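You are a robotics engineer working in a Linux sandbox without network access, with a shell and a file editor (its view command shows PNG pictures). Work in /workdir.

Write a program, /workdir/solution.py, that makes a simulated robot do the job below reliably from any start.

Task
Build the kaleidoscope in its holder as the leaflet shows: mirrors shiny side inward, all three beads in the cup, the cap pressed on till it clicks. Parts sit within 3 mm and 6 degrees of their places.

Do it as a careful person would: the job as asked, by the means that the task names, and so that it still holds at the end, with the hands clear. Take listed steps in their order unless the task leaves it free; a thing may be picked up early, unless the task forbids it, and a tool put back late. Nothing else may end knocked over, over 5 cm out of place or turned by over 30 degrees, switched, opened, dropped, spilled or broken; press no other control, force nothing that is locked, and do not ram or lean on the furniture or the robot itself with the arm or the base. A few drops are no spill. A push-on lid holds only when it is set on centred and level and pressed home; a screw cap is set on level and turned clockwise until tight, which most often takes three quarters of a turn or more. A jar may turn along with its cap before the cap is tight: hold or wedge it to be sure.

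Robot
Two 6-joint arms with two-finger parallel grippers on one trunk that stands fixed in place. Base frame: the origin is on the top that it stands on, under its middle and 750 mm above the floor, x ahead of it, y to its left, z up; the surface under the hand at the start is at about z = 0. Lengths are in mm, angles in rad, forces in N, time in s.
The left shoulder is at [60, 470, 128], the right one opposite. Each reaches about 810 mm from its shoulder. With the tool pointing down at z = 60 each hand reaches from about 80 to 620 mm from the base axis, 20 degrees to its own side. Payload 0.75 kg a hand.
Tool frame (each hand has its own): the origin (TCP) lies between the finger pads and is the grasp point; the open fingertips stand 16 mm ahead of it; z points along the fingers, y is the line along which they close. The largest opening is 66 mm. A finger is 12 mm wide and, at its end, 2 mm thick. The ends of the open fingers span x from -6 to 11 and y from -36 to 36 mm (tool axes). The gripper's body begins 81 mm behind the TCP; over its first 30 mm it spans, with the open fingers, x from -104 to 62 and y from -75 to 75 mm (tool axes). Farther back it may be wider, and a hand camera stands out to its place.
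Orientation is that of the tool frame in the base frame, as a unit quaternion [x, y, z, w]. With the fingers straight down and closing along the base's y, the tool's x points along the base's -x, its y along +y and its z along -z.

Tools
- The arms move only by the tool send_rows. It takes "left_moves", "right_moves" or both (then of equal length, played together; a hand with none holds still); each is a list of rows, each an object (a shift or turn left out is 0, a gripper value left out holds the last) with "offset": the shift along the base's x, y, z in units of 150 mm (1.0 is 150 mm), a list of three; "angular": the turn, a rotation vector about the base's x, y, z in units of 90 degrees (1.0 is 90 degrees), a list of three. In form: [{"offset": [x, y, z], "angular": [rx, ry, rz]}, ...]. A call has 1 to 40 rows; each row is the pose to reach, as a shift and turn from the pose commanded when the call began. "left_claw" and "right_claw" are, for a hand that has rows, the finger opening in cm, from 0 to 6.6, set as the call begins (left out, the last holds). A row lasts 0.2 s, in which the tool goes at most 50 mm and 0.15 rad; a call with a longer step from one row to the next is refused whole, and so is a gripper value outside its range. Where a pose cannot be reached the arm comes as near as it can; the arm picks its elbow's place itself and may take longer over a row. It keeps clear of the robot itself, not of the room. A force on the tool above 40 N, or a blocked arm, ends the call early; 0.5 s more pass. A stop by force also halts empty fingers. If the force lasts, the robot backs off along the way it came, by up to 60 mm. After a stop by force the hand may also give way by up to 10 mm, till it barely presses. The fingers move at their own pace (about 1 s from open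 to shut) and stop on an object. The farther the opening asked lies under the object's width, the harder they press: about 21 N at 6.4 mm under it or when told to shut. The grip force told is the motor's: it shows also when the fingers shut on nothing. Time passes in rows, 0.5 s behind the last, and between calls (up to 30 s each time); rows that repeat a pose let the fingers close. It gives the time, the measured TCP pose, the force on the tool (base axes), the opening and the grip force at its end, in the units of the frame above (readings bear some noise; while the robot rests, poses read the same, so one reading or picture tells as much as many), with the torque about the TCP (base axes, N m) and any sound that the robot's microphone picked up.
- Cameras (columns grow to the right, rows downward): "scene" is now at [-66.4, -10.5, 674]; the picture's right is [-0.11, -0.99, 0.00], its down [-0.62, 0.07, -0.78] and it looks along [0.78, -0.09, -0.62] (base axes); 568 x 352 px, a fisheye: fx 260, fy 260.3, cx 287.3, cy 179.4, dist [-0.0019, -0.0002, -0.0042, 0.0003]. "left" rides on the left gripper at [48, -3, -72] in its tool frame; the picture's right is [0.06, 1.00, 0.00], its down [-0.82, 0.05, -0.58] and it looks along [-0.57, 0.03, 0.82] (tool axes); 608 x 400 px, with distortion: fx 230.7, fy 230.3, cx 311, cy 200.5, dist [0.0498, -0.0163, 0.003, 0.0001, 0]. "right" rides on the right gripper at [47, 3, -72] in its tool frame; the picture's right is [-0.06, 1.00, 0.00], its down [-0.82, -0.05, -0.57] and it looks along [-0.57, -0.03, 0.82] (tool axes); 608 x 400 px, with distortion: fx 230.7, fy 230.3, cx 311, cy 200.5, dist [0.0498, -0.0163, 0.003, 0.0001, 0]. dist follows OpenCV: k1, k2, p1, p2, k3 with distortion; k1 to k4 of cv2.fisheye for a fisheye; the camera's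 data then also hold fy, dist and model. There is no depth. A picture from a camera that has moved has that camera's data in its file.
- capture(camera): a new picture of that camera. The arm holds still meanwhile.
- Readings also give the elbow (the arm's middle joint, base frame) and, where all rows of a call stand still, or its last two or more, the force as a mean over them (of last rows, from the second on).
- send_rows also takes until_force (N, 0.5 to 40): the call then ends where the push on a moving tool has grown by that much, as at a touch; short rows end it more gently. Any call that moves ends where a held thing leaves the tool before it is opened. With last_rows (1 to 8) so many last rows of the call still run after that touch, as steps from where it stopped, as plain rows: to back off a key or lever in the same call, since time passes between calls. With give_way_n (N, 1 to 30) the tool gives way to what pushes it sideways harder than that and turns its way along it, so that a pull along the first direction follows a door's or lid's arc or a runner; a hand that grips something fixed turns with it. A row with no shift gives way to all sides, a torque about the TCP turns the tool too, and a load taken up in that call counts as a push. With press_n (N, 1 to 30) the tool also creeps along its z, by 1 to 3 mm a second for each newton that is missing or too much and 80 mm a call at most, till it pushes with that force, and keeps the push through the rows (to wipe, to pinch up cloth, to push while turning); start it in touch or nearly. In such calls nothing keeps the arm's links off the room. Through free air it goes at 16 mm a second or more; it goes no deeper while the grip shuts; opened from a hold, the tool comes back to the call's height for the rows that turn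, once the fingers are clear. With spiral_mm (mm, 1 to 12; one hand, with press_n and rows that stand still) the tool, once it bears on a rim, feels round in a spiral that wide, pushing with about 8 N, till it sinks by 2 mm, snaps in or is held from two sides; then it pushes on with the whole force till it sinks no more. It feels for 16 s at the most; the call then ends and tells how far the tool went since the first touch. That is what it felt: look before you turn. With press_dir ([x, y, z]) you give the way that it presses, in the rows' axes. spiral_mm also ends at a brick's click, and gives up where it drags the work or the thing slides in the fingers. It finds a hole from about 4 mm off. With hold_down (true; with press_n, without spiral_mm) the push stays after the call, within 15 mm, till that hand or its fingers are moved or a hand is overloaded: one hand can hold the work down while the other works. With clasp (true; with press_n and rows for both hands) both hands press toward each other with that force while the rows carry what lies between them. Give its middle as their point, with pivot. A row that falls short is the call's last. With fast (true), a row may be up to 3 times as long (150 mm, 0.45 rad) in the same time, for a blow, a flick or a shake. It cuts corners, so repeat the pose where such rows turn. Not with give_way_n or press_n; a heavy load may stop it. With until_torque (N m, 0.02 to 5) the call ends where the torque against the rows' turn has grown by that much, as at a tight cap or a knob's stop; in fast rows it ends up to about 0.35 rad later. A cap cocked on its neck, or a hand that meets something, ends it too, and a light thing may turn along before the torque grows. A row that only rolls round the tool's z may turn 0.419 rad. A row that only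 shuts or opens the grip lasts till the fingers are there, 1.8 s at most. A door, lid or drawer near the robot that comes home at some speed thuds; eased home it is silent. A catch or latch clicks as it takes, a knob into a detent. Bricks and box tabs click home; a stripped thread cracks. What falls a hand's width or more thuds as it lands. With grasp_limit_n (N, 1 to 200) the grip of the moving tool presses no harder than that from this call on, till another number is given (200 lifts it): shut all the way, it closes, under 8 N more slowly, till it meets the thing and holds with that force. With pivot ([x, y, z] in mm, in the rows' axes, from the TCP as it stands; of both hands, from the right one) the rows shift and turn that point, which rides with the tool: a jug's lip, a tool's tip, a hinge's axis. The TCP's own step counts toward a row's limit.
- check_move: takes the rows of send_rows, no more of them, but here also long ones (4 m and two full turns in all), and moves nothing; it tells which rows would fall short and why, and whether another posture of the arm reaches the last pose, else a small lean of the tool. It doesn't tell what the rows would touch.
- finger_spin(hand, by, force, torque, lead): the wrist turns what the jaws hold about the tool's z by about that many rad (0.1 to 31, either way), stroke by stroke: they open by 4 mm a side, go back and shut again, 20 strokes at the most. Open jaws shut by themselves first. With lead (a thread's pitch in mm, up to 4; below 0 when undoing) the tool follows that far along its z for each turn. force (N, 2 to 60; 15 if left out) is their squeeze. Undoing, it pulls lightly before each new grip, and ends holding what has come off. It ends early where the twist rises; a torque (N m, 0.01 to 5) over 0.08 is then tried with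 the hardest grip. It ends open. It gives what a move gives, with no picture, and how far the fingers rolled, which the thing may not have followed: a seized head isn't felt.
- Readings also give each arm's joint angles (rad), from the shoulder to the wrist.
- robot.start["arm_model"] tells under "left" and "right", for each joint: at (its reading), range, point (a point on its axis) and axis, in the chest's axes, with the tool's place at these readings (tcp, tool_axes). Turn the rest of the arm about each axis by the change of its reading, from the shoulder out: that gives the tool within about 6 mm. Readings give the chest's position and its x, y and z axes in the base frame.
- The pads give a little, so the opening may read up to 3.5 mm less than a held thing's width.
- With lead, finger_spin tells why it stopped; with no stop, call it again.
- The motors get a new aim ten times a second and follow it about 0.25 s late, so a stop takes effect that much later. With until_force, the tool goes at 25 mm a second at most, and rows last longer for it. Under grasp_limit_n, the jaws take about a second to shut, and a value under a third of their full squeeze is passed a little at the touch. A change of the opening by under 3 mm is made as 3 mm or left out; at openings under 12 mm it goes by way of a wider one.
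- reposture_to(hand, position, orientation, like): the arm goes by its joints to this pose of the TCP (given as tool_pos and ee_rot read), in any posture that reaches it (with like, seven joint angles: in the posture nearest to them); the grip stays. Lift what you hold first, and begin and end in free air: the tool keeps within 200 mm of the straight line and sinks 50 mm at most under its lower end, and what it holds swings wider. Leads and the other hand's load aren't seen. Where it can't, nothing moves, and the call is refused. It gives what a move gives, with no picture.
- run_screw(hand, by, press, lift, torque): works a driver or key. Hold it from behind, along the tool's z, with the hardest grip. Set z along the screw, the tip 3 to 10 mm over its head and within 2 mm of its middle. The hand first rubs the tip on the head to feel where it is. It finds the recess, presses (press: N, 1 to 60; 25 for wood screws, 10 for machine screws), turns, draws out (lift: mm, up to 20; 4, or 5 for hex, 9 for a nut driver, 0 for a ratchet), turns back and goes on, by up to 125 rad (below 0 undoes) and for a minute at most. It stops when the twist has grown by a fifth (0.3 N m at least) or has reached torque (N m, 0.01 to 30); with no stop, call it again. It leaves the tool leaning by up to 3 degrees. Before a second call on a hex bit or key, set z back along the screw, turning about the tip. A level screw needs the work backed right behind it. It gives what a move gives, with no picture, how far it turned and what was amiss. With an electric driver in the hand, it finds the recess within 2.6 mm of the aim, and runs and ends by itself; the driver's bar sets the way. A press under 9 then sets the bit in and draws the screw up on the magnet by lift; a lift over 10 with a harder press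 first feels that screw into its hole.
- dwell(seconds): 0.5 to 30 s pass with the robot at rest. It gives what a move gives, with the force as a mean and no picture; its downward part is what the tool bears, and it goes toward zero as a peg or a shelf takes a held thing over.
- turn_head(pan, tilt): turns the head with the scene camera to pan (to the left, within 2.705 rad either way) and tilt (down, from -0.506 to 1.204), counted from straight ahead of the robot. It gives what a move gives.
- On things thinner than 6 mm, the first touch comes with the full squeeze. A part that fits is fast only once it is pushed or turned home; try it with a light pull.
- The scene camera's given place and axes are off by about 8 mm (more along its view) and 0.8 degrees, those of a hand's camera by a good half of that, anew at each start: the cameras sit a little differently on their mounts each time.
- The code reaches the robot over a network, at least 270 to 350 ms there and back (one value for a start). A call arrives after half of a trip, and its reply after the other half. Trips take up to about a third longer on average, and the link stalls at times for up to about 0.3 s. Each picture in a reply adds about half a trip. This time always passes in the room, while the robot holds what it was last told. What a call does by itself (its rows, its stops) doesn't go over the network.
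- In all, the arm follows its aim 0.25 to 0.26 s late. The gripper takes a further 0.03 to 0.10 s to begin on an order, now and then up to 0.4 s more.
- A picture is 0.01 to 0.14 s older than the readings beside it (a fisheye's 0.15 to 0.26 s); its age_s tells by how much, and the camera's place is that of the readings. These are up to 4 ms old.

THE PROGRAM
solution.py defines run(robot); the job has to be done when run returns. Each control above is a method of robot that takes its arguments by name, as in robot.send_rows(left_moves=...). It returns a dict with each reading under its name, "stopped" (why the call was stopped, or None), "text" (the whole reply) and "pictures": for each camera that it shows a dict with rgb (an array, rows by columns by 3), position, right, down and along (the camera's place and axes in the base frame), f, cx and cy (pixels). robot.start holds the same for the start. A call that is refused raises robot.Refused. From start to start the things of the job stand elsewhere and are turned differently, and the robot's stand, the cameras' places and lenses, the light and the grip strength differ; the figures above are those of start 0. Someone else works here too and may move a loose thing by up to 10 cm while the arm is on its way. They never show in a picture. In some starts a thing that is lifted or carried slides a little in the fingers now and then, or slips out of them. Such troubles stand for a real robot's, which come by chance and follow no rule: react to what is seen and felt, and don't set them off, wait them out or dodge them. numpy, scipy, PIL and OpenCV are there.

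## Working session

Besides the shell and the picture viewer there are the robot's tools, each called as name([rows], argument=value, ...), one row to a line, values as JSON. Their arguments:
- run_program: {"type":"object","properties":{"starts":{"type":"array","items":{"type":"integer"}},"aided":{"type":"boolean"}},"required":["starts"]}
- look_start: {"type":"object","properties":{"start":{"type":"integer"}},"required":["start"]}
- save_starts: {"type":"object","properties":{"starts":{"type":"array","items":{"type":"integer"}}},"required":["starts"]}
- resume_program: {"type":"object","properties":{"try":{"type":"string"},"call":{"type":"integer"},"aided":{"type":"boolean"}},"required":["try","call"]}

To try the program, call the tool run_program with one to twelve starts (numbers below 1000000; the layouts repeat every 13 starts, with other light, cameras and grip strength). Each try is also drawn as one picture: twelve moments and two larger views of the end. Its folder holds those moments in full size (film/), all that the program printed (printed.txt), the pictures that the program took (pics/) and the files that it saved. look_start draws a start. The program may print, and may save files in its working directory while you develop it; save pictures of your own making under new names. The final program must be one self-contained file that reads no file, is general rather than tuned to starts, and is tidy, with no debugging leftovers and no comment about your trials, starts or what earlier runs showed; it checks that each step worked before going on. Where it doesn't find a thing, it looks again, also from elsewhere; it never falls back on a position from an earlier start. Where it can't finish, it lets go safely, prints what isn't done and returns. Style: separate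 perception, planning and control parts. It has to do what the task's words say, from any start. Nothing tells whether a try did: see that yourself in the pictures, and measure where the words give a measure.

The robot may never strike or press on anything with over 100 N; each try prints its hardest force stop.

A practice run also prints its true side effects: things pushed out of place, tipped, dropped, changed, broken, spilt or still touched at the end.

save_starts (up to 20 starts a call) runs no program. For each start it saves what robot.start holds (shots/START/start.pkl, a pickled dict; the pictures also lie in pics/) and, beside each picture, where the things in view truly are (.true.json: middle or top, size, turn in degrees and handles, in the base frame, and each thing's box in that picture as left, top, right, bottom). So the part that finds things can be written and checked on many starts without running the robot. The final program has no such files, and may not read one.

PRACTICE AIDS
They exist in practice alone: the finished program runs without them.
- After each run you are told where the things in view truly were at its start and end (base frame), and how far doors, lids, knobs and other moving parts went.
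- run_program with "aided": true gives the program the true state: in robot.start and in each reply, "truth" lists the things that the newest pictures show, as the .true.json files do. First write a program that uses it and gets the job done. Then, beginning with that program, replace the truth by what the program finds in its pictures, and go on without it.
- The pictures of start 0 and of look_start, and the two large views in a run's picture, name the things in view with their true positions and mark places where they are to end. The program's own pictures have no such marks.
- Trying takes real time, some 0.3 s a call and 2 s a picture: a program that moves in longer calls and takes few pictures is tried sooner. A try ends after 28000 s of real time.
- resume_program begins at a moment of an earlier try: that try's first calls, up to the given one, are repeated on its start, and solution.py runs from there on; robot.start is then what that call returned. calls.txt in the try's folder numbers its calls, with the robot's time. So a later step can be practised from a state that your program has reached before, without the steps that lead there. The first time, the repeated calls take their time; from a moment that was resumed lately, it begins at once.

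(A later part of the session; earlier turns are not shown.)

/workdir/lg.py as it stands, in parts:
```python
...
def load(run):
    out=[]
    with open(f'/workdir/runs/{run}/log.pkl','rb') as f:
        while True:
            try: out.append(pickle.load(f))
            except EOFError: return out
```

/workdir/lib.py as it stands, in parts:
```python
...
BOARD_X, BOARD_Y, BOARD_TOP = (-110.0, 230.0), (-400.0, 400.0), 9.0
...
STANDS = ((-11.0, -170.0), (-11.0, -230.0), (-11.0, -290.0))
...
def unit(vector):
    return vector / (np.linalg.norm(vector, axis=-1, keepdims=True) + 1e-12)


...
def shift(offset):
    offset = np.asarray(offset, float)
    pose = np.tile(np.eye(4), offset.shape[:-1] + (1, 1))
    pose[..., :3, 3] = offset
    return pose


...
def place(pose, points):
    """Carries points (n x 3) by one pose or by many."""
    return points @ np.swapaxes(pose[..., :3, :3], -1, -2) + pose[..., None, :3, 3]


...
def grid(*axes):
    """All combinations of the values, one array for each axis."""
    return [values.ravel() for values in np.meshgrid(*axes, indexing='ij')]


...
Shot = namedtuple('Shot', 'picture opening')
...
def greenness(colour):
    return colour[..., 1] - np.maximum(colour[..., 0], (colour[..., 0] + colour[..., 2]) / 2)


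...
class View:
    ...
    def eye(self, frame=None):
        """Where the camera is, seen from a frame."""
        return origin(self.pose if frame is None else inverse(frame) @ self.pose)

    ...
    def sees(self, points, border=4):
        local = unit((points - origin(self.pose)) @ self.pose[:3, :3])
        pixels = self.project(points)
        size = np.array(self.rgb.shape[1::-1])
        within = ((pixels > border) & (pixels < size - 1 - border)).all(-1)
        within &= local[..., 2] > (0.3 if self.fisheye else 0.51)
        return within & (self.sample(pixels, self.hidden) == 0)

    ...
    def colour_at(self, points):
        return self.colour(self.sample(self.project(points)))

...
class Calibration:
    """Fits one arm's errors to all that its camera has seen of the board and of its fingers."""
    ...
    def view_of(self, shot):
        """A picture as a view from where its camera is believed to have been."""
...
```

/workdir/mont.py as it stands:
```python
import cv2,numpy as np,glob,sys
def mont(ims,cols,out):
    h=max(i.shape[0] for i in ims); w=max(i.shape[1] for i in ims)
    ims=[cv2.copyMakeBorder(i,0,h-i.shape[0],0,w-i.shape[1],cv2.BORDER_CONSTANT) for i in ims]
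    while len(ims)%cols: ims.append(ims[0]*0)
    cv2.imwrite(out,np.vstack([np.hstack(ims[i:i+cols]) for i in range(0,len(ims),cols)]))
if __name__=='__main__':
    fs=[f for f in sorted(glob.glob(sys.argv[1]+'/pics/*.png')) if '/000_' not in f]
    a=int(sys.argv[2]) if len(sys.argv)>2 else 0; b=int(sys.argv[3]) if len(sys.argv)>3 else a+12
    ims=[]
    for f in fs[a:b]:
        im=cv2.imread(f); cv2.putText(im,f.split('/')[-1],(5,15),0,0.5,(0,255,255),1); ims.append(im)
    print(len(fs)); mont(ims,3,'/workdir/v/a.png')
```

```bash
cd /workdir && cat src/h_control.py src/i_lookout.py
```

```text
# ======================================================================================
# Control
# ======================================================================================


class Stopped(Trouble):
    """The robot ended a move early."""


class Arm:
    """Moves one soft arm, leading its joints' sag and friction and correcting by its readings."""

    SAG = np.array([0.0, 2.85, 3.6, 15.0, 9.0, 0.0]) / 1000
    FRICTION = np.array([4.8, 12.7, 8.0, 2.0, 2.1, 4.2]) / 1000
    STIFFNESS = np.array([43.0, 265.0, 227.0, 10.0, 37.0, 10.4])

    def __init__(self, robot, side):
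        self.robot, self.side = robot, side
        self.model = ArmModel(robot.start, side)
        self.calibration = Calibration(self.model)
        self.load, self.clicks = None, 0
        self.take(robot.start)
        self.forget_aim()

    def take(self, reply):
        self.joints = self.model.read(reply)
        self.opening = reply[f'{self.side}_grip_width']
        self.force = np.array(reply[f'{self.side}_ft_force'])
        self.clicks += len(re.findall('heard:.*(?:snap|click)', reply['text']))

    def unsagged(self, joints):
        """The aims that would hold a posture if there were no friction."""
        return joints - self.SAG * gravity_torques(joints)

    def forget_aim(self):
        """Guesses what the motors are told from where the arm is."""
        self.aim, self.aim_known, self.bias = self.unsagged(self.joints), False, np.zeros(6)

    @property
    def tool(self):
        return self.model.tool(self.joints)

    def fix_aim(self):
        """Commands the guessed aim outright, so that it is known again. Needs free air."""
        pose = self.model.shoulder @ forward(self.aim)
        try:
            self.take(self.robot.reposture_to(
                hand=self.side, position=origin(pose).tolist(), like=self.model.as_read(self.aim),
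                orientation=Rotation.from_matrix(pose[:3, :3]).as_quat().tolist()))
        except self.robot.Refused:
            return
        self.aim_known = True

    def send(self, aims, **options):
        """Plays a list of joint aims as rows."""
        while len(aims):
            first, poses = forward(self.aim), forward(aims[:40])
            shifts = origin(poses) - origin(first)
            turns = to_twist(poses @ inverse(first))[:, 3:]
            count = 1 + np.argmax(np.append(np.linalg.norm(turns[1:], axis=1) > 2.7, True))
            rows = [{'offset': (offset / 150).tolist(), 'angular': (turn / (np.pi / 2)).tolist()}
                    for offset, turn in zip(shifts[:count], turns)]
            try:
                reply = self.robot.send_rows(**{f'{self.side}_moves': rows}, **options)
            except self.robot.Refused as refusal:
                raise Stopped(f'a move of the {self.side} arm was refused: {refusal}') from refusal
            self.take(reply)
            if reply['stopped'] or 'out of reach' in reply['text']:
                self.forget_aim()
                print('STOP', reply['text'])  #D
                raise Stopped(f'the {self.side} arm stopped: {reply["stopped"] or "out of reach"}')
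            self.aim, aims = aims[count - 1], aims[count:]

    def travel(self, corners, pace=1.0):
        """Goes through a route's corners at speed, without feedback."""
        fine = np.vstack([corners[:1]] + [np.linspace(a, b, 41)[1:]
                                          for a, b in zip(corners, corners[1:])])
        tools = forward(fine)
        steps = to_twist(inverse(tools[:-1]) @ tools[1:])
        effort = np.max([np.linalg.norm(steps[:, :3], axis=1) / 36,
                         np.linalg.norm(steps[:, 3:], axis=1) / 0.11,
                         np.abs(np.diff(fine, axis=0)).max(1) / 0.16], 0) / pace
        covered = np.append(0, np.cumsum(effort))
        count = int(covered[-1]) + 5
        speeds = np.minimum(1, 0.25 * np.minimum(np.arange(1, count + 1), np.arange(count, 0, -1)))
        marks = np.cumsum(speeds) / speeds.sum() * covered[-1]
        path = np.column_stack([np.interp(marks, covered, column) for column in fine.T])
        lead = self.aim - self.unsagged(corners[0])
        plays = [np.clip(lead / self.FRICTION, -1, 1)]
        for move in np.diff(np.vstack([corners[:1], path]), axis=0):
            plays.append(np.clip(plays[-1] + np.clip(move / 0.003, -0.8, 0.8), -1, 1))
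        fading = np.outer(ramp(np.arange(count), 4, -1), lead - self.FRICTION * plays[0])
        self.bias = np.zeros(6)
        self.send(self.unsagged(path) + self.FRICTION * plays[1:] + fading)

    def miss(self, pose, point):
        """How far a point on the tool and the tool's turn are from a pose, in world axes."""
        tool = self.tool
        return np.append((place(pose, point[None]) - place(tool, point[None]))[0],
                         to_twist(pose @ inverse(tool))[3:])

    def step_to(self, pose):
        """One short move; what it leaves undone biases the next."""
        goal = self.model.solve(pose)
        if np.isnan(goal).any():
            raise Trouble(f'the {self.side} arm cannot reach a pose on its way')
        move = goal - self.joints
        count = int(max(np.linalg.norm(origin(pose - self.tool)) / 6, np.abs(move).max() / 0.06)) + 1
        path = self.joints + np.outer(np.append(np.arange(1, count + 1) / count, 1), move)
        self.send(self.unsagged(path) + self.FRICTION * np.tanh(move / 0.001) + self.bias)
        self.bias = 0.85 * self.bias + 0.4 * (goal - self.joints)

    def settle(self, pose, point, tolerance, tries, height=1.5):
        """Corrects until a point on the tool is within a tolerance sideways and in height.

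        Returns how far off sideways the point has stayed.
        """
        for _ in range(tries):
            miss = self.miss(pose, point)
            if (np.hypot(*miss[:2]) < tolerance and abs(miss[2]) < height
                    and np.linalg.norm(miss[3:]) < 0.012 + 0.004 * tolerance):
                break
            self.step_to(pose)
        if DEBUG: print('    settle', _, np.round(self.miss(pose, point) * [1, 1, 1, 57, 57, 57], 1))  #D
        return np.hypot(*self.miss(pose, point)[:2])

    def glide(self, end, stride=15.0, start=None):
        """Moves along a straight line in corrected strides until the end or a mild resistance.

        Returns how far short of the end the tool has stayed.
        """
        start = self.tool if start is None else start
        way = origin(end - start)
        length, turn = np.linalg.norm(way), np.append(0 * X, to_twist(inverse(start) @ end)[3:])
        left, stalls = origin(end - self.tool) @ unit(way), 0
        for _ in range(int(2 * length / stride) + 6):
            if left < 1.5 or stalls == 3:
                break
            asked = left if left < 1.3 * stride else stride
            share = 1 - (left - asked) / length
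            self.step_to(shift(share * way) @ start @ from_twist(share * turn))
            before, left = left, origin(end - self.tool) @ unit(way)
            stalls = stalls + 1 if before - left < asked / 3 else 0
            if DEBUG > 1: print('    glide', np.round(left, 1), stalls, self.force)  #D
        return left

    def set_opening(self, opening, force=200.0):
        """Opens or shuts the fingers and waits for them."""
        options = {f'{self.side}_claw': float(np.clip(opening, 0, FULL_OPENING) / 10)}
        self.send(self.aim[None], grasp_limit_n=force, **options)
        for _ in range(3):
            before = self.opening
            self.send(np.tile(self.aim, (2, 1)))
            if abs(self.opening - before) < 0.3:
                break

    def bear_down(self, point, most):
        """Pushes down with a point on the tool, harder and harder until there is a click."""
        rest, height, clicks = self.aim, place(self.tool, point[None])[0, 2], self.clicks
        per_newton = -jacobian(self.joints, point)[2] / 1000 / self.STIFFNESS
        for force in np.arange(4, most + 1, 3):
            self.send(rest + np.outer([force - 1.5, force, force], per_newton))
            sunk = height - place(self.tool, point[None])[0, 2]
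            if DEBUG: print('    press', force, round(sunk, 1), self.force, self.clicks)  #D
            if self.clicks > clicks or sunk > 12:
                break
        self.send(np.linspace(self.aim, rest, 4))

    def shoot(self):
        return Shot(self.robot.capture(camera=self.side)['pictures'][self.side], self.opening)

    def look(self):
        """A picture of the hand's camera as a view; it also improves the calibration."""
        return self.calibration.look(self.shoot())


class Arms:
    """Moves both arms along free routes."""

    PARKED = np.array([0.25, -0.15, -0.05, 0.0, 1.6, 0.0])

    def __init__(self, robot, scene):
        self.scene = scene
        self.by_side = {side: Arm(robot, side) for side in SIDES}
        self.models = [arm.model for arm in self]

    def __iter__(self):
        return iter(self.by_side.values())

    def other(self, arm):
        return next(other for other in self if other is not arm)

    def clicks(self):
        """How many clicks have been heard so far."""
        return sum(arm.clicks for arm in self)

    def holder(self, name):
        return next((arm for arm in self if arm.load and arm.load.name == name), None)

    def parked(self, arm):
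        return self.PARKED * [-SIDES[arm.side], 1, 1, 1, 1, 1]

    def space(self, arm):
        other = self.other(arm)
        return Space(arm.model, self.scene.obstacles(), arm.opening, arm.load,
                     arm_balls(other.model, other.joints, other.opening, other.load))

    def go(self, arm, joints):
        route = None if np.isnan(joints).any() else self.space(arm).route(arm.joints, joints)
        if route is None:
            raise Trouble(f'the {arm.side} arm has no free route')
        arm.travel(route)

    def park(self, arm):
        if np.abs(arm.joints - self.parked(arm)).max() > 0.1:
            self.go(arm, self.parked(arm))

    def go_alone(self, arm, pose):
        """Takes a tool to a pose, with the other arm out of the way."""
        self.park(self.other(arm))
        self.go(arm, arm.model.solve(pose))

    def go_to_see(self, arm, target, distances, liking, **options):
        self.go(arm, plan_view(self.space(arm), target, distances, liking, **options))

    def withdraw(self, arm):
        """Draws a hand straight back or up until it is in free air."""
        for _ in range(5):
            space = self.space(arm)
            if space.clearance(arm.joints[None], TRAVEL_GAP)[0] > 0.4:
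                break
            tool = arm.tool
            poses = np.array([raised(tool, 30), backed_off(raised(tool, 15), 20), backed_off(tool, 30)])
            scores = space.clearance(arm.model.solve(poses), TRAVEL_GAP) + [bool(arm.load), 0, 0]
            arm.glide(poses[scores.argmax()])
        if not arm.aim_known:
            arm.fix_aim()
# ======================================================================================
# Looking around
# ======================================================================================


class Lookout:
    """Takes the cameras to where they are needed and keeps the scene up to date."""

    # For the left arm: a place on the board, distance, heading, dip and rolls of the hand.
    HIGH_VIEWS = (((60, 260), 330, -20, 70, (0,)), ((60, 110), 330, -50, 60, (0,)),
                  ((70, 90), 330, -40, 88, (160, -160)))
    LOW_VIEWS = (((-50, 170), 280, 180, 80, (160, -160)), ((-90, 300), 270, 0, 88, (0, 90, -90)),
                 ((60, 230), 240, -30, 45, (0,)))
    SEARCH_SPOTS = tuple(itertools.product((-90, 40, 170), (-340, -200, -70, 70, 200, 340)))
    HEAD_POSES = ((0.0, 0.9), (0.0, 0.7), (0.3, 0.9), (-0.3, 0.9))

    def __init__(self, robot, arms):
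        self.robot, self.arms, self.scene = robot, arms, arms.scene
        self.last_seen, self.mirages = {}, []

    def survey(self):
        """Finds the board, calibrates both arms against it and finds all parts."""
        for arm in self.arms:
            arm.travel(np.array([arm.joints, self.arms.parked(arm)]))
            arm.fix_aim()
        views = [self.look_at_table()]
        for i, stand in enumerate(STANDS):
            self.scene.parts[MIRRORS[i]] = shift([*stand, BOARD_TOP + MIRROR_SIZE[2] / 2])
        for arm in self.arms:
            views += self.calibrate(arm)
        for name, stand in zip(MIRRORS, STANDS):
            self.note(name, find_standing_mirror(views[1:], stand), SURE[name] - 0.1)
        for name in RADIUS:
            self.note(name, find_round_part(views, name), SURE[name] - 0.1)
        self.follow_tube(views[1:])
        self.last_seen = {name: origin(pose) for name, pose in self.scene.parts.items()}

    def look_at_table(self):
        for pan, tilt in self.HEAD_POSES:
            self.robot.turn_head(pan=pan, tilt=tilt)
            try:
                board, view = find_board(self.robot.capture(camera='scene')['pictures']['scene'])
                self.scene.leaflet = find_leaflet(view)
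            except Trouble as trouble:
                print(f'Looking again: {trouble}.')
                continue
            for model in self.arms.models:
                model.base = inverse(board) @ model.shoulder
            return view
        raise Trouble('the board with its leaflet was not found')

    def calibrate(self, arm):
        way, shots = SIDES[arm.side], [arm.shoot()]
        for places in (self.HIGH_VIEWS, self.LOW_VIEWS):
            for (x, y), distance, heading, dip, rolls in places:
                self.arms.go_to_see(arm, np.array([x, way * y, BOARD_TOP]), [distance],
                                    toward(way * heading, dip), rolls=rolls)
                shots.append(arm.shoot())
            views = arm.calibration.survey(shots)
        self.arms.park(arm)
        return views

    def note(self, name, fit, enough):
        """Enters a loose part where it fits well enough, or else strikes it off."""
        HOOK.check('note', name, fit)  #D
        if fit.share >= enough:
            self.scene.parts[name] = fit.pose
        else:
            self.scene.parts.pop(name, None)
        return name in self.scene.parts

    def places_of_others(self, name):
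        return [origin(pose) for other, pose in self.scene.parts.items() if other != name]

    def locate(self, name):
        """Looks from above for a part whose place is not known, first where it was last seen."""
        last_seen = self.last_seen.get(name, 0 * X)[:2]
        spots = sorted(self.SEARCH_SPOTS, key=lambda spot: np.hypot(*(spot - last_seen)))
        for centre in [last_seen, *spots]:
            if name in self.scene.parts:
                return
            HOOK.note('search ' + name)  #D
            arm = self.arms.by_side['left' if centre[1] > 0 else 'right']
            self.arms.park(self.arms.other(arm))
            arm.set_opening(FULL_OPENING)
            self.arms.go_to_see(arm, np.append(centre, BOARD_TOP), [230, 280, 330], at_dip(85))
            if name in MIRRORS:
                fit = find_standing_mirror([arm.look()], STANDS[MIRRORS.index(name)])
            else:
                shunned = self.mirages + self.places_of_others(name)
                fit = find_round_part([arm.look()], name, near(centre, 190, shunned))
            self.note(name, fit, SURE[name])
        if name not in self.scene.parts:
            self.mirages.clear()
            raise Trouble(f'the {name} is nowhere to be seen')

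    def confirm(self, view, name):
        """Makes sure from close by that a part is still there, and sharpens its pose."""
        pose = self.scene.parts[name]
        if name in MIRRORS:
            spread = doubt(1.0, 0.5, 0.5, 0.5)
        else:
            spread = doubt(3.0, 0.4 if name in BEADS else 1.0, 0.3 + tilt_of(pose) / 8)
        fit = fit_pose([view], outline_of(name), pose, spread, 12)
        HOOK.check('confirm', name, fit)  #D
        if fit.share >= (0.3 if name == 'cup' else 0.45):
            self.scene.parts[name], self.last_seen[name] = fit.pose, origin(fit.pose)
        elif name not in MIRRORS:
            fit = find_round_part([view], name, near(origin(pose), 130, self.places_of_others(name)))
            if not self.note(name, fit, SURE[name]):
                self.mirages.append(origin(pose))
            raise Trouble(f'the {name} is no longer where it was')

    def watch_neighbours(self, view, name):
        """Makes sure that no other part has been put down close to one that is to be taken."""
        for other, pose in list(self.scene.parts.items()):
            apart = np.linalg.norm(origin(pose) - origin(self.scene.parts[name]))
            if other == name or other in MIRRORS or apart > 260:
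                continue
            if fit_pose([view], outline_of(other), pose, doubt(2, 1, 1), 4).share > 0.3:
                continue
            fit = find_round_part([view], other, near(origin(pose), 130, [origin(pose)]))
            if fit.share > SURE[other] + 0.1:
                self.note(other, fit, 0)
                raise Trouble(f'the {other} has been moved')

    def follow_load(self, arm, view, spread):
        """Measures how a held part sits in the fingers; says whether it was seen."""
        name, held = arm.load
        enough = 0.0 if name in BEADS else 0.5 if name == 'cup' else 0.6
        fit = track([view], outline_of(name), arm.tool @ held, spread, enough)
        HOOK.check('held', name, fit, arm.tool @ held)  #D
        if fit.share > 0.35:
            arm.load = Load(name, inverse(arm.tool) @ fit.pose)
        return fit.share > 0.35

    def follow_tube(self, views, load=None):
        """Measures how the tube stands in its holder."""
        scene = self.scene
        covers = [(name, scene.tube @ scene.built[name]) for name in ('collar', 'cap')
                  if name in scene.built]
        for view, (name, pose) in itertools.product(views, covers + ([load] if load else [])):
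            hide_part(view, name, pose)
        outline = tube_and_cup_edges if 'cup' in scene.built else tube_edges
        views = [view for view in views if view.match(outline(view.eye()), 1).expected > 15]
        if views:
            fit = track(views, outline, scene.tube, doubt(0.7, 0.3, 0.8), 0.5)
            HOOK.check('tube', 'tube', fit, scene.tube)  #D
            if fit.share > 0.4:
                scene.tube = fit.pose

    def views_of_top(self, dip):
        """Views of what has been built: from the nearer hand, then from the other one."""
        for arm in sorted(self.arms, key=lambda arm: np.hypot(*origin(arm.tool)[:2])):
            HOOK.note('inspect')  #D
            self.arms.withdraw(arm)
            self.arms.park(self.arms.other(arm))
            self.arms.go_to_see(arm, self.scene.top() * Z, [125, 150, 180], at_dip(dip))
            yield arm.look()

    def find_on_tube(self, view, name, seat):
        """Fits a part near its seat, and the tube with it."""
        scene = self.scene
        if name in MIRRORS:
            self.follow_tube([view])
            spread = np.array([0.5, 0.3, 1.5, 0.001, 0.001, 0.04])
            fit = track([view], seated_mirror_outline, scene.tube @ seat, spread)
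        else:
            fit = track([view], outline_of(name), scene.tube @ seat, doubt(1.5, 1.5, 2), 0.55)
            scene.built[name] = inverse(scene.tube) @ fit.pose
            self.follow_tube([view])
        HOOK.check('seat', name, fit, scene.tube @ seat)  #D
        scene.built[name] = inverse(scene.tube) @ fit.pose
        return fit
```

```bash
cd /workdir && cat src/j_build.py; cat t17.py; cat dev4.py; cat devtail.py; cat ok.py; cat lint.py
```

```text
# ======================================================================================
# The job
# ======================================================================================


class Builder:
    """Puts the parts on in the leaflet's order, checks each one and tries again after trouble."""

    STEPS = ('survey', *MIRRORS, 'collar', 'cup', *BEADS, 'cap', 'click')
    ATTEMPTS = 10

    def __init__(self, robot):
        self.scene = Scene()
        self.arms = Arms(robot, self.scene)
        self.lookout = Lookout(robot, self.arms)
        self.undone, self.slots, self.taken_from, self.failed_picks = list(self.STEPS), {}, {}, []
        self.blocks, self.clicks_before = Counter(), 0

    def cap_has_clicked(self):
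        """Whether there was a click since the cap was lowered; setting it on may be enough."""
        return 'cap' in self.scene.built and self.arms.clicks() > self.clicks_before

    def build(self):
        failures, troubled = Counter(), False
        while self.undone and max(failures.values(), default=0) < self.ATTEMPTS:
            step = self.undone[0]
            try:
                if troubled:
                    self.recover()
                troubled = False
                self.undone.remove(self.carry_out(step))
            except Trouble as trouble:
                print(f'Trouble: {trouble}.')
                failures[step] += 1
                troubled = True

    def carry_out(self, step):
        """Does a step, or that of the mirrors which suits best; returns the one it did."""
        if step == 'survey':
            self.lookout.survey()
        elif step == 'click':
            self.press_cap()
        else:
            step = self.next_mirror() if step in MIRRORS else step
            HOOK.note('mount ' + step)  #D
            if step not in self.scene.built:
                self.put(self.arms.holder(step) or self.take(step))
            self.check(step)
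        return step

    def next_mirror(self):
        """The mirror that is under way, or else the best to go on with; it is given its slot."""
        names = [name for name in MIRRORS if name in self.undone]
        begun = [name for name in names if name in self.scene.built or self.arms.holder(name)]
        if begun:
            return begun[0]
        taken = [self.slots[name] for name in MIRRORS if name not in names]
        for name in names:
            self.lookout.locate(name)
        name, facing = plan_mirrors(self.arms.models, self.scene, names,
                                    [facing for facing in SLOT_FACINGS if facing not in taken])
        self.slots[name] = facing
        return name

    def recover(self):
        """Finds out what the hands still hold and takes them into free air."""
        for arm in self.arms:
            if arm.load:
                arm.set_opening(0)
                if not grips(arm.opening, arm.load.name):
                    self.lose(arm)
            if self.scene.leaflet is not None:
                self.arms.withdraw(arm)

    def lose(self, arm):
        """Notes that a part has left the fingers; over the tube it may have fallen into place."""
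        name, spot = arm.load.name, origin(arm.tool @ arm.load.pose)
        arm.load, self.lookout.last_seen[name] = None, spot
        if np.hypot(*spot[:2]) < TUBE_RADIUS:
            self.scene.built[name] = seat_of(name, self.slots.get(name))

    def take(self, name):
        """Takes a part with the hand that suits best, and returns that arm."""
        scene, models = self.scene, self.arms.models
        self.lookout.locate(name)
        if name in MIRRORS:
            pick = best_of([plan_mirror_pick(models, scene, name, self.slots[name])], f'take the {name}')
        else:
            pick = plan_round_pick(models, scene, name, self.failed_picks)
        arm, grip = self.arms.by_side[pick.side], inverse(scene.parts[name]) @ pick.tool
        HOOK.note('take %s %s score %.1f az %.0f lean %.0f' % (name, pick.side, pick.score, np.degrees(np.arctan2(pick.tool[1, 2], pick.tool[0, 2])), 180 - tilt_of(pick.tool)))  #D
        arm.set_opening(pick.opening)
        self.arms.go_alone(arm, ready_pose(name, pick.tool))
        view = arm.look()
        self.lookout.confirm(view, name)
        self.lookout.watch_neighbours(view, name)
        halfway = ready_pose(name, scene.parts[name] @ grip, 0.45)
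        arm.glide(halfway)
        arm.settle(halfway, PAD, 1.0, 3)
        self.lookout.confirm(arm.look(), name)
        tool = scene.parts[name] @ grip
        if arm.glide(tool, 8) < 5:
            arm.settle(tool, PAD, 1.0, 3, 1.0)
            arm.set_opening(0)
        if DEBUG: print('    width', arm.opening)  #D
        if not grips(arm.opening, name):
            self.failed_picks.append(pick)
            arm.set_opening(pick.opening)
            arm.glide(ready_pose(name, tool))
            raise Trouble(f'the fingers missed the {name}')
        pose = self.taken_from[name] = scene.parts.pop(name)
        held = inverse(arm.tool) @ pose
        held[1, 3] = 0.0
        arm.load = Load(name, held)
        arm.glide(raised(arm.tool, lift_for(scene, name, pose)))
        self.check_load(arm)
        return arm

    def check_load(self, arm):
        """Makes sure that a part is still in the fingers and measures how it sits there."""
        name, view = arm.load.name, arm.look()
        seen = self.lookout.follow_load(arm, view, doubt(1.5, 1.5, 0.7 if name in MIRRORS else 2.0))
        if not grips(arm.opening, name) or not seen and arm.opening < 5:
            self.lose(arm)
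            raise Trouble(f'the {name} has slipped out of the fingers')
        return view

    def put(self, arm):
        """Lowers a held part onto its seat and lets it go."""
        name, scene = arm.load.name, self.scene
        score, way = plan_placement(arm.model, scene, name, arm.load.pose, self.slots.get(name))
        if score == -np.inf:
            self.put_back(arm)
            raise Trouble(f'the {name} cannot be put on as it is held')
        way = sidestep(self.blocks[name]) @ way
        way = HOOK.nudge(name, way)  #D
        HOOK.note('hover %s score %.1f' % (name, score))  #D
        above = tools_for(name, scene.tube @ way, arm.load.pose)[0]
        self.arms.go_alone(arm, above)
        arm.settle(above, foot_of(arm.load), 2.0, 2, 3.0)
        self.measure_over_tube(arm)
        above, halfway, seated = tools_for(name, scene.tube @ way, arm.load.pose)
        if arm.settle(above, foot_of(arm.load), 2.0 if name in BEADS else 0.8, 8, 3.0) > 3.5:
            raise Trouble(f'the {name} could not be lined up with the tube')
        self.clicks_before = self.arms.clicks()
        HOOK.note('down ' + name)  #D
        short = arm.glide(seated, 10, halfway) if arm.glide(halfway, 6, above) < 4 else np.inf
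        if DEBUG: print('    down', round(short, 1), np.round(arm.miss(seated, foot_of(arm.load)) * [1, 1, 1, 57, 57, 57], 1), arm.force)  #D
        if short > (15 if name in MIRRORS else 4) and self.arms.clicks() == self.clicks_before:
            self.blocks[name] += 1
            arm.glide(above)
            raise Trouble(f'the {name} did not go on freely')
        scene.built[name] = way[2]
        self.let_go(arm)

    def let_go(self, arm):
        name, arm.load = arm.load.name, None
        arm.set_opening(arm.opening + (6 if name in BEADS else 10))
        arm.glide(backed_off(arm.tool, 70 if name == 'collar' else 50), 20)

    def put_back(self, arm):
        """Sets a held part down where it was taken from."""
        name, held = arm.load
        pose = self.taken_from[name]
        tool = pose @ inverse(held)
        self.arms.go_alone(arm, raised(tool, lift_for(self.scene, name, pose)))
        arm.glide(raised(tool, 20))
        arm.settle(raised(tool, 20), foot_of(arm.load), 0.8, 8, 3.0)
        arm.glide(tool, 6)
        self.scene.parts[name] = pose
        self.let_go(arm)

    def measure_over_tube(self, arm):
        """Measures a held part and the tube below it, with the other hand's camera where needed."""
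        name = arm.load.name
        view = self.check_load(arm)
        self.lookout.follow_tube([view], Load(name, arm.tool @ arm.load.pose))
        if name in MIRRORS or name in ('cup', 'cap'):
            HOOK.note('watch ' + name)  #D
            watcher = self.arms.other(arm)
            watcher.set_opening(FULL_OPENING)
            liking = onto_face(self.slots[name]) if name in MIRRORS else at_dip(27)
            self.arms.go_to_see(watcher, 172 * Z, [160, 200], liking)
            view = watcher.look()
            self.lookout.follow_load(arm, view, doubt(1.0, 1.5, 0.7))
            self.lookout.follow_tube([view], Load(name, arm.tool @ arm.load.pose))

    def check(self, name):
        """Makes sure that a part sits where it belongs; one that does not has to be taken anew."""
        if name in BEADS:
            return self.check_beads(name)
        scene, seat = self.scene, seat_of(name, self.slots.get(name))
        for view in self.lookout.views_of_top(68 if name in MIRRORS else 40):
            fit = self.lookout.find_on_tube(view, name, seat)
            off = to_twist(inverse(scene.tube @ seat) @ fit.pose)
            in_place = np.linalg.norm(off[:3]) < 3 and np.linalg.norm(off[3:]) < np.radians(6)
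            if fit.share > 0.4 and in_place or self.cap_has_clicked():
                return None
        del scene.built[name]
        if fit.share > 0.4 and name not in MIRRORS:
            scene.parts[name] = fit.pose
            raise Trouble(f'the {name} sits askew')
        raise Trouble(f'the {name} is not in its place')

    def check_beads(self, newest):
        """Makes sure that all beads that were put into the cup are there."""
        scene = self.scene
        missing = [name for name in BEADS if name in scene.built]
        for view in self.lookout.views_of_top(82):
            missing = [name for name in missing
                       if find_bead_in_cup(view, name, scene.tube @ scene.built['cup']).share < 0.4]
            if not missing:
                return
        for name in missing:
            del scene.built[name]
            self.lookout.last_seen[name] = 0 * X
        self.undone = [step for step in self.STEPS if step in (*self.undone, *missing, newest)]
        raise Trouble(f'the {missing[0]} is not in the cup')

    def press_cap(self):
        """Presses on the middle of the cap with the shut fingers until it clicks."""
        HOOK.note('press')  #D
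        scene = self.scene
        top = place(scene.tube @ scene.built['cap'], HEIGHT['cap'] / 2 * Z[None])[0]
        pick = plan_press(self.arms.models, scene, top)
        arm = self.arms.by_side[pick.side]
        self.arms.withdraw(arm)
        arm.set_opening(0)
        self.arms.go_alone(arm, raised(pick.tool, 25))
        for height in (15, 4):
            arm.glide(raised(pick.tool, height))
            arm.settle(raised(pick.tool, height), FINGER_CORNER, 1.0, 3)
        arm.step_to(raised(pick.tool, -1))
        arm.bear_down(FINGER_CORNER, 28)
        arm.glide(raised(pick.tool, 25))
        if not self.cap_has_clicked():
            self.undone.insert(0, 'cap')
            raise Trouble('the cap has not clicked')
        if DEBUG: self.lookout.find_on_tube(next(self.lookout.views_of_top(40)), 'cap', seat_of('cap'))  #D

    def finish(self):
        """Sets down what is still held and takes the hands away."""
        for arm in self.arms:
            try:
                self.recover()
                if arm.load:
                    self.put_back(arm)
                if self.scene.leaflet is not None:
                    self.arms.park(arm)
            except Trouble as trouble:
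                print(f'Trouble: {trouble}.')


def run(robot):
    builder = Builder(robot)
    builder.build()
    builder.finish()
    if builder.undone:
        print(f'Not done: {", ".join(builder.undone)}.')
    else:
        print('The kaleidoscope is built and its cap has clicked.')
from vw import *
import glob,sys
for d in sorted(glob.glob('runs/02[023]_*'))[int(sys.argv[1])::2]:
    run=d.split('/')[1]; L=[l for l in load(run) if l[0]=='capture' and l[2]['camera']!='scene']
    S=[l for l in L if l[4] is None]; first=[l for l in L if l[4]][0]
    M={m.side:m for m in pickle.loads(first[5]['models'])}
    def view(l):
        c=Calibration.__new__(Calibration); c.model=M[l[2]['camera']]; return c.view_of(Shot(l[3]['pictures'][l[2]['camera']],l[5]['opening'][l[2]['camera']]))
    views=[view(l) for l in S]; out=[]
    for stand in STANDS:
        up=shift([*stand,BOARD_TOP+58]); seeing=[v for v in views if v.sees(origin(up)[None])[0]]
        out.append('%.2f/%.2f'%tuple(fit_pose(seeing,outline_of('mirror'),up@yawed(y),doubt(1,.3,.7,1),4).share for y in (0,180)))
    near=[]
    T=[l for l in L if l[4] and l[4].startswith('take') and 'mirror' in l[4]]
    for l in T[::3]:
        v,_,sc,_=at(run,l[1]); nm=' '.join(l[4].split()[1:3])
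        if nm in sc.parts: near.append('%.2f/%.2f'%tuple(fit_pose([v],outline_of('mirror'),sc.parts[nm]@yawed(y),doubt(1,.5,.5,.5),12).share for y in (0,180)))
    print(run[-2:],*out,'| close',*near)
def run(robot):
    import traceback
    out=sys.stdout; sys.stdout=open('dev.txt','w',buffering=1)
    tap,b=start(robot)
    try:
        b.build(); b.finish(); print('GIVING UP' if b.undone else 'BUILT',tap.clock,b.undone)
    except Exception: print('CRASH',traceback.format_exc())
    sys.stdout.close(); sys.stdout=out
    L=[l.strip()[:110] for l in open('dev.txt') if re.match('Trouble|STOP|BUILT|GIVING|CRASH|Looking',l)]
    print('\n'.join(L[-12:]))
import pickle, time, sys, numpy as np
sys.path.insert(0,'/workdir')
import lib
np.set_printoptions(precision=1,suppress=True,linewidth=190)
class Tap:
    def __init__(s,robot):
        s._r=robot; s.start=robot.start; s.Refused=robot.Refused; s.n=0; s.truth=robot.start.get('truth'); s.f=open('log.pkl','wb'); s.tag=None; s.extra=lambda:None; s.clock=0; s.O=None
        pickle.dump(('start',0,{},robot.start,None,None),s.f)
    def __getattr__(s,name):
        if name.startswith('_'): raise AttributeError(name)
        f=getattr(s._r,name)
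        def call(**kw):
            s.n+=1
            r=f(**kw)
            s.clock=r.get('clock',s.clock)
            if r.get('truth') and name=='capture':
                s.truth=r['truth']
                if s.O is None:
                    b=[t for t in s.truth if 'board' in t['name']]
                    if b: s.O=np.array(b[0]['centre'])*[1,1,0]-[60,0,0]
            pickle.dump((name,s.n,kw,r,s.tag,s.extra() if name=='capture' else None),s.f); s.f.flush()
            return r
        return call
    def __getstate__(s): return {'n':s.n}
    def __setstate__(s,d): s.__dict__.update(d)
def hook(tap,b):
    """notes, checks against the truth (never fed back), state dumps"""
    def note(t):
        tap.tag=t; print('[%d %.0fs] %s'%(tap.n,tap.clock,t))
    def check(what,name,fit,before=None):
        txt='   %s %s #%d share %.2f'%(what,name,tap.n,fit.share)
        if fit.pose is not None:
            p=lib.origin(fit.pose)+(fit.pose[:3,2]*75 if name=='tube' else 0); txt+=' at %s tilt %.1f'%(p,lib.tilt_of(fit.pose))
            if before is not None: txt+=' moved %s'%(lib.to_twist(lib.inverse(before)@fit.pose)*[1,1,1,57,57,57])
            w=name.split()[-1]; T=[t for t in (tap.truth or []) if w in t['name'].split()]
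            if T and tap.O is not None:
                t=min(T,key=lambda t:np.linalg.norm(np.array(t['centre'])-tap.O-p)); txt+=' ERR %s t%d'%(p-(np.array(t['centre'])-tap.O),t['tilt'])
        print(txt)
    lib.HOOK.note=note; lib.HOOK.check=check
    tap.extra=lambda:dict(models=pickle.dumps(b.arms.models),load={a.side:a.load and tuple(a.load) for a in b.arms},O=tap.O,opening={a.side:a.opening for a in b.arms},joints={a.side:a.joints for a in b.arms},scene=pickle.dumps(b.scene))
def start(robot):
    tap=Tap(robot); b=lib.Builder(tap); hook(tap,b); return tap,b
"""end state of aided runs from the logged truth"""
import sys,glob,re,numpy as np
from lg import load
for d in sorted(glob.glob(f'runs/{sys.argv[1]}*')):
    L=load(d.split('/')[1]); C=[l for l in L if l[0]=='capture' and l[3].get('truth')]
    O=np.array([t for t in L[0][3]['truth'] if 'tube' in t['name']][0]['centre'])*[1,1,0]
    out=[]
    for w,n in (('mirror',3),('collar',1),('cup',1),('glass',3),('cap',1)):
        for l in C[::-1]:
            T=[t for t in l[3]['truth'] if w in t['name'].split() and np.hypot(*(t['centre']-O)[:2])<25]
            if len(T)==n: break
        else: out.append(w+'?'); continue
        if w=='mirror':
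            o=[]
            for t in T:
                p=t['centre']-O; yaw=t.get('yaw',t.get('turn')); o.append('r%.0f z%.0f t%d d%d'%(np.hypot(*p[:2]),p[2],t['tilt'],(yaw-np.degrees(np.arctan2(p[1],p[0]))+180)%360-180))
            out.append(','.join(o))
        else: out.append(w+' '+','.join('z%.0f'%t['centre'][2]+('' if w=='glass' else ' t%d'%t['tilt']) for t in T))
    print(d[-3:],' | '.join(out),'snaps',sum('snap' in ''.join(re.findall('heard:.*',l[3].get('text',''))) for l in L))
import ast,re,sys,subprocess,builtins
from build import source
s=source(False); t=ast.parse(s)
names=[n.id for n in ast.walk(t) if isinstance(n,ast.Name) and isinstance(n.ctx,ast.Load)]+[n.attr for n in ast.walk(t) if isinstance(n,ast.Attribute) and isinstance(n.ctx,ast.Load)]
defs=[n.name for n in ast.walk(t) if isinstance(n,(ast.FunctionDef,ast.ClassDef))]+[n.id for n in ast.walk(t) if isinstance(n,ast.Name) and isinstance(n.ctx,ast.Store)]+[n.attr for n in ast.walk(t) if isinstance(n,ast.Attribute) and isinstance(n.ctx,ast.Store)]+[a.arg for n in ast.walk(t) if isinstance(n,ast.arguments) for a in n.args]
print('unused',sorted(set(defs)-set(names)))
print('undefined',sorted({n.id for n in ast.walk(t) if isinstance(n,ast.Name)}-set(defs)-set(dir(builtins))))
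for f in ast.walk(t):
    if isinstance(f,ast.FunctionDef):
        used={n.id for n in ast.walk(f) if isinstance(n,ast.Name) and isinstance(n.ctx,ast.Load)}
        st={n.id for n in ast.walk(f) if isinstance(n,ast.Name) and isinstance(n.ctx,ast.Store)}|{a.arg for a in f.args.args}
        if st-used-{'_','self'}: print('local unused',f.name,st-used-{'_','self'})
top={n.name for n in t.body if isinstance(n,(ast.FunctionDef,ast.ClassDef))}
for f in ast.walk(t):
    if isinstance(f,ast.FunctionDef):
        st={n.id for n in ast.walk(f) if isinstance(n,ast.Name) and isinstance(n.ctx,ast.Store)}|{a.arg for a in f.args.args}
        if st&top: print('shadows',f.name,st&top)
L=s.split('\n'); print(len(L),'lines; long:',[(i+1,len(l)) for i,l in enumerate(L) if len(l)>100])
```

```bash
cd /workdir && cat vw.py lg.py && cat > t18.py <<'EOF'
from vw import *
import glob,sys
for d in sorted(glob.glob('runs/02[023]_*'))[int(sys.argv[1])::2]:
    run=d.split('/')[1]; L=[l for l in load(run) if l[0]=='capture' and l[2]['camera']!='scene']
    S=[l for l in L if l[4] is None]; first=[l for l in L if l[4]][0]
    M={m.side:m for m in pickle.loads(first[5]['models'])}
    def view(l):
        c=Calibration.__new__(Calibration); c.model=M[l[2]['camera']]; return c.view_of(Shot(l[3]['pictures'][l[2]['camera']],l[5]['opening'][l[2]['camera']]))
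    views=[view(l) for l in S]; out=[]
    for stand in STANDS:
        up=shift([*stand,BOARD_TOP+58]); o=[]
        y,z=grid(np.arange(-9,10,3.),np.arange(-35,51,5.))
        pts=place(up,np.column_stack([0*y,y,z]))
        for i,v in enumerate(views):
            s=v.sees(pts)
            if s.mean()<.5 or i<7: continue
            c=unit(v.eye(up))[0]
            o.append('%+.1f:%.2f'%(c,np.median(greenness(v.colour_at(pts[s])))))
        out.append(' '.join(o))
    print(run[-2:],' | '.join(out))
EOF
(python3 t18.py 0 > /tmp/a.txt & python3 t18.py 1 > /tmp/b.txt; wait); head -8 /tmp/a.txt; head -8 /tmp/b.txt
```

```text
import pickle,numpy as np,cv2
from lib import *
import lib
from lg import load
from mont import mont
np.set_printoptions(precision=1,suppress=True,linewidth=200)
_c={}
def at(run,n):
    """view n with the calibration learnt from it; state logged before it"""
    if run not in _c: _c[run]=[l for l in load(run) if l[0]=='capture']
    C=_c[run]; i=[k for k,l in enumerate(C) if l[1]==n][0]; l=C[i]; nx=C[min(i+1,len(C)-1)]
    M={m.side:m for m in pickle.loads(nx[5]['models'])}; cam=l[2]['camera']
    c=Calibration.__new__(Calibration); c.model=M[cam]
    v=c.view_of(Shot(l[3]['pictures'][cam],l[5]['opening'][cam]))
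    loads={s:(x[0],M[s].tool(l[5]['joints'][s])@x[1]) for s,x in l[5]['load'].items() if x}
    truth=[dict(t,centre=np.array(t['centre'])-l[5]['O']) for t in (l[3].get('truth') or [])] if l[5]['O'] is not None else []
    return v,loads,pickle.loads(l[5]['scene']),truth
def drawn(v,name,pose,size=200,k=3,txt=''):
    px0=v.project(origin(pose)[None])[0]
    im=cv2.getRectSubPix(v.rgb,(size,size),tuple(px0)).clip(0,255).astype(np.uint8)[...,::-1]; im=cv2.resize(im,None,fx=k,fy=k,interpolation=cv2.INTER_CUBIC)
    for e in outline_of(name)(v.eye(pose)):
        for p in (v.project(place(pose,e.points))-px0+size/2)*k: cv2.circle(im,(int(p[0]),int(p[1])),1,(255,0,255),-1)
    cv2.putText(im,txt,(5,15),0,0.5,(0,255,255),1); return im
import pickle
def load(run):
    out=[]
    with open(f'/workdir/runs/{run}/log.pkl','rb') as f:
        while True:
            try: out.append(pickle.load(f))
            except EOFError: return out
46 -0.3:0.35 -0.1:0.27 -0.0:0.25 +0.2:-0.03 +0.0:0.04 -0.6:0.37 -0.2:0.30 | -0.4:0.35 -0.1:0.29 +0.2:-0.02 +0.0:0.04 -0.6:0.38 -0.2:0.32 | -0.4:0.35 -0.1:0.29 +0.2:-0.01 +0.0:0.14 -0.7:0.37 -0.3:0.34
48 -0.3:0.31 -0.0:0.22 +0.0:-0.08 +0.2:-0.01 +0.1:-0.30 -0.6:0.34 | -0.3:0.32 -0.0:0.25 +0.2:-0.03 +0.1:-0.29 -0.6:0.34 -0.8:0.34 | -0.3:0.32 -0.0:0.26 +0.2:0.01 +0.1:-0.00 -0.7:0.34 -0.8:0.34
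50 -0.3:0.39 -0.1:0.35 -0.1:0.35 +0.3:-0.01 +0.0:-0.03 | -0.4:0.38 -0.1:0.34 -0.1:0.34 +0.0:0.02 -0.6:0.38 -0.5:0.37 | -0.4:0.35 -0.1:0.31 +0.0:0.14 -0.7:0.35 -0.7:0.34
52 -0.3:0.34 -0.2:0.31 -0.2:0.33 +0.1:-0.15 +0.1:-0.23 | -0.3:0.35 -0.2:0.32 +0.1:-0.05 +0.1:-0.17 -0.6:0.38 -0.8:0.38 | -0.4:0.35 -0.2:0.31 +0.1:0.03 +0.1:-0.00 -0.7:0.38 -0.7:0.38
54 -0.2:0.34 -0.2:0.31 -0.2:0.32 +0.1:-0.20 | -0.2:0.35 -0.2:0.32 -0.2:0.33 +0.1:-0.16 -0.6:0.38 -0.5:0.36 | -0.2:0.34 -0.2:0.33 +0.1:-0.03 -0.7:0.36 -0.7:0.34
56 -0.3:0.36 -0.1:0.31 -0.1:0.31 +0.1:-0.09 +0.1:-0.21 | -0.4:0.38 -0.1:0.32 -0.1:0.32 +0.1:-0.08 +0.1:-0.17 -0.6:0.39 -0.5:0.37 | -0.4:0.38 -0.1:0.32 +0.1:-0.05 +0.1:-0.04 -0.7:0.39 -0.7:0.37
68 -0.4:0.35 -0.2:0.31 -0.2:0.31 +0.1:-0.22 | -0.4:0.35 -0.2:0.32 -0.2:0.31 +0.1:-0.17 -0.6:0.36 -0.5:0.33 | -0.4:0.35 -0.2:0.32 +0.1:-0.00 -0.7:0.36 -0.7:0.33
71 -0.3:0.36 -0.1:0.31 -0.1:0.30 +0.1:-0.13 +0.0:-0.11 | -0.3:0.39 -0.1:0.36 -0.1:0.36 +0.1:-0.21 +0.0:-0.07 -0.6:0.39 -0.4:0.38 | -0.4:0.38 -0.1:0.36 +0.1:-0.01 +0.0:0.06 -0.7:0.38 -0.5:0.38
47 -0.3:0.34 -0.2:0.29 -0.2:0.29 +0.1:-0.14 +0.1:-0.19 | -0.4:0.34 -0.2:0.30 +0.1:-0.08 +0.1:-0.15 -0.6:0.37 | -0.4:0.35 -0.2:0.31 +0.1:0.01 +0.1:0.00 -0.7:0.36 -0.7:0.35
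49 -0.3:0.28 -0.1:0.25 -0.1:0.24 +0.1:-0.19 | -0.3:0.29 -0.1:0.26 -0.1:0.25 +0.1:-0.09 +0.1:-0.13 -0.6:0.36 -0.8:0.37 | -0.3:0.31 -0.1:0.26 +0.1:0.00 +0.1:0.00 -0.7:0.36 -0.7:0.36
51 -0.3:0.33 -0.2:0.29 -0.1:0.28 +0.1:-0.11 +0.1:-0.15 -0.0:0.21 | -0.3:0.33 -0.2:0.29 +0.1:-0.04 +0.1:-0.11 -0.6:0.35 -0.0:0.25 | -0.4:0.34 -0.2:0.29 +0.1:0.03 +0.1:0.01 -0.7:0.36 -0.0:0.25
53 -0.3:0.35 -0.1:0.30 -0.1:0.29 +0.2:-0.09 +0.1:-0.21 | -0.3:0.37 -0.1:0.34 -0.1:0.34 +0.1:-0.09 +0.1:-0.17 -0.6:0.37 -0.5:0.37 | -0.4:0.37 -0.1:0.34 +0.1:-0.05 +0.1:-0.04 -0.7:0.37 -0.7:0.38
55 -0.4:0.36 -0.1:0.32 -0.1:0.32 +0.2:-0.24 +0.0:-0.08 | -0.4:0.36 -0.1:0.33 -0.1:0.33 +0.2:-0.00 +0.0:0.01 -0.6:0.35 -0.4:0.34 | -0.4:0.35 -0.2:0.33 +0.1:0.00 +0.0:0.16 -0.7:0.35 -0.5:0.35
57 -0.3:0.33 -0.2:0.30 -0.2:0.30 +0.1:-0.20 +0.1:-0.19 -0.1:0.27 | -0.3:0.33 -0.2:0.31 -0.2:0.30 +0.1:-0.11 +0.1:-0.15 -0.6:0.36 -0.1:0.27 | -0.4:0.34 -0.2:0.32 +0.1:0.02 +0.1:0.01 -0.7:0.37 -0.1:0.28
70 -0.3:0.34 -0.1:0.30 -0.1:0.32 +0.1:-0.15 +0.0:-0.13 | -0.3:0.35 -0.1:0.31 -0.1:0.32 +0.1:-0.14 +0.0:-0.08 -0.6:0.36 -0.4:0.34 | -0.4:0.37 -0.1:0.34 +0.1:-0.02 +0.0:0.10 -0.7:0.38 -0.5:0.38
72 -0.4:0.37 -0.1:0.32 -0.1:0.32 +0.2:-0.19 +0.1:-0.19 | -0.4:0.37 -0.2:0.33 -0.2:0.34 +0.2:-0.07 +0.1:-0.16 -0.6:0.38 -0.4:0.36 | -0.4:0.37 -0.2:0.33 +0.1:-0.00 +0.1:0.01 -0.7:0.38 -0.5:0.37
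```

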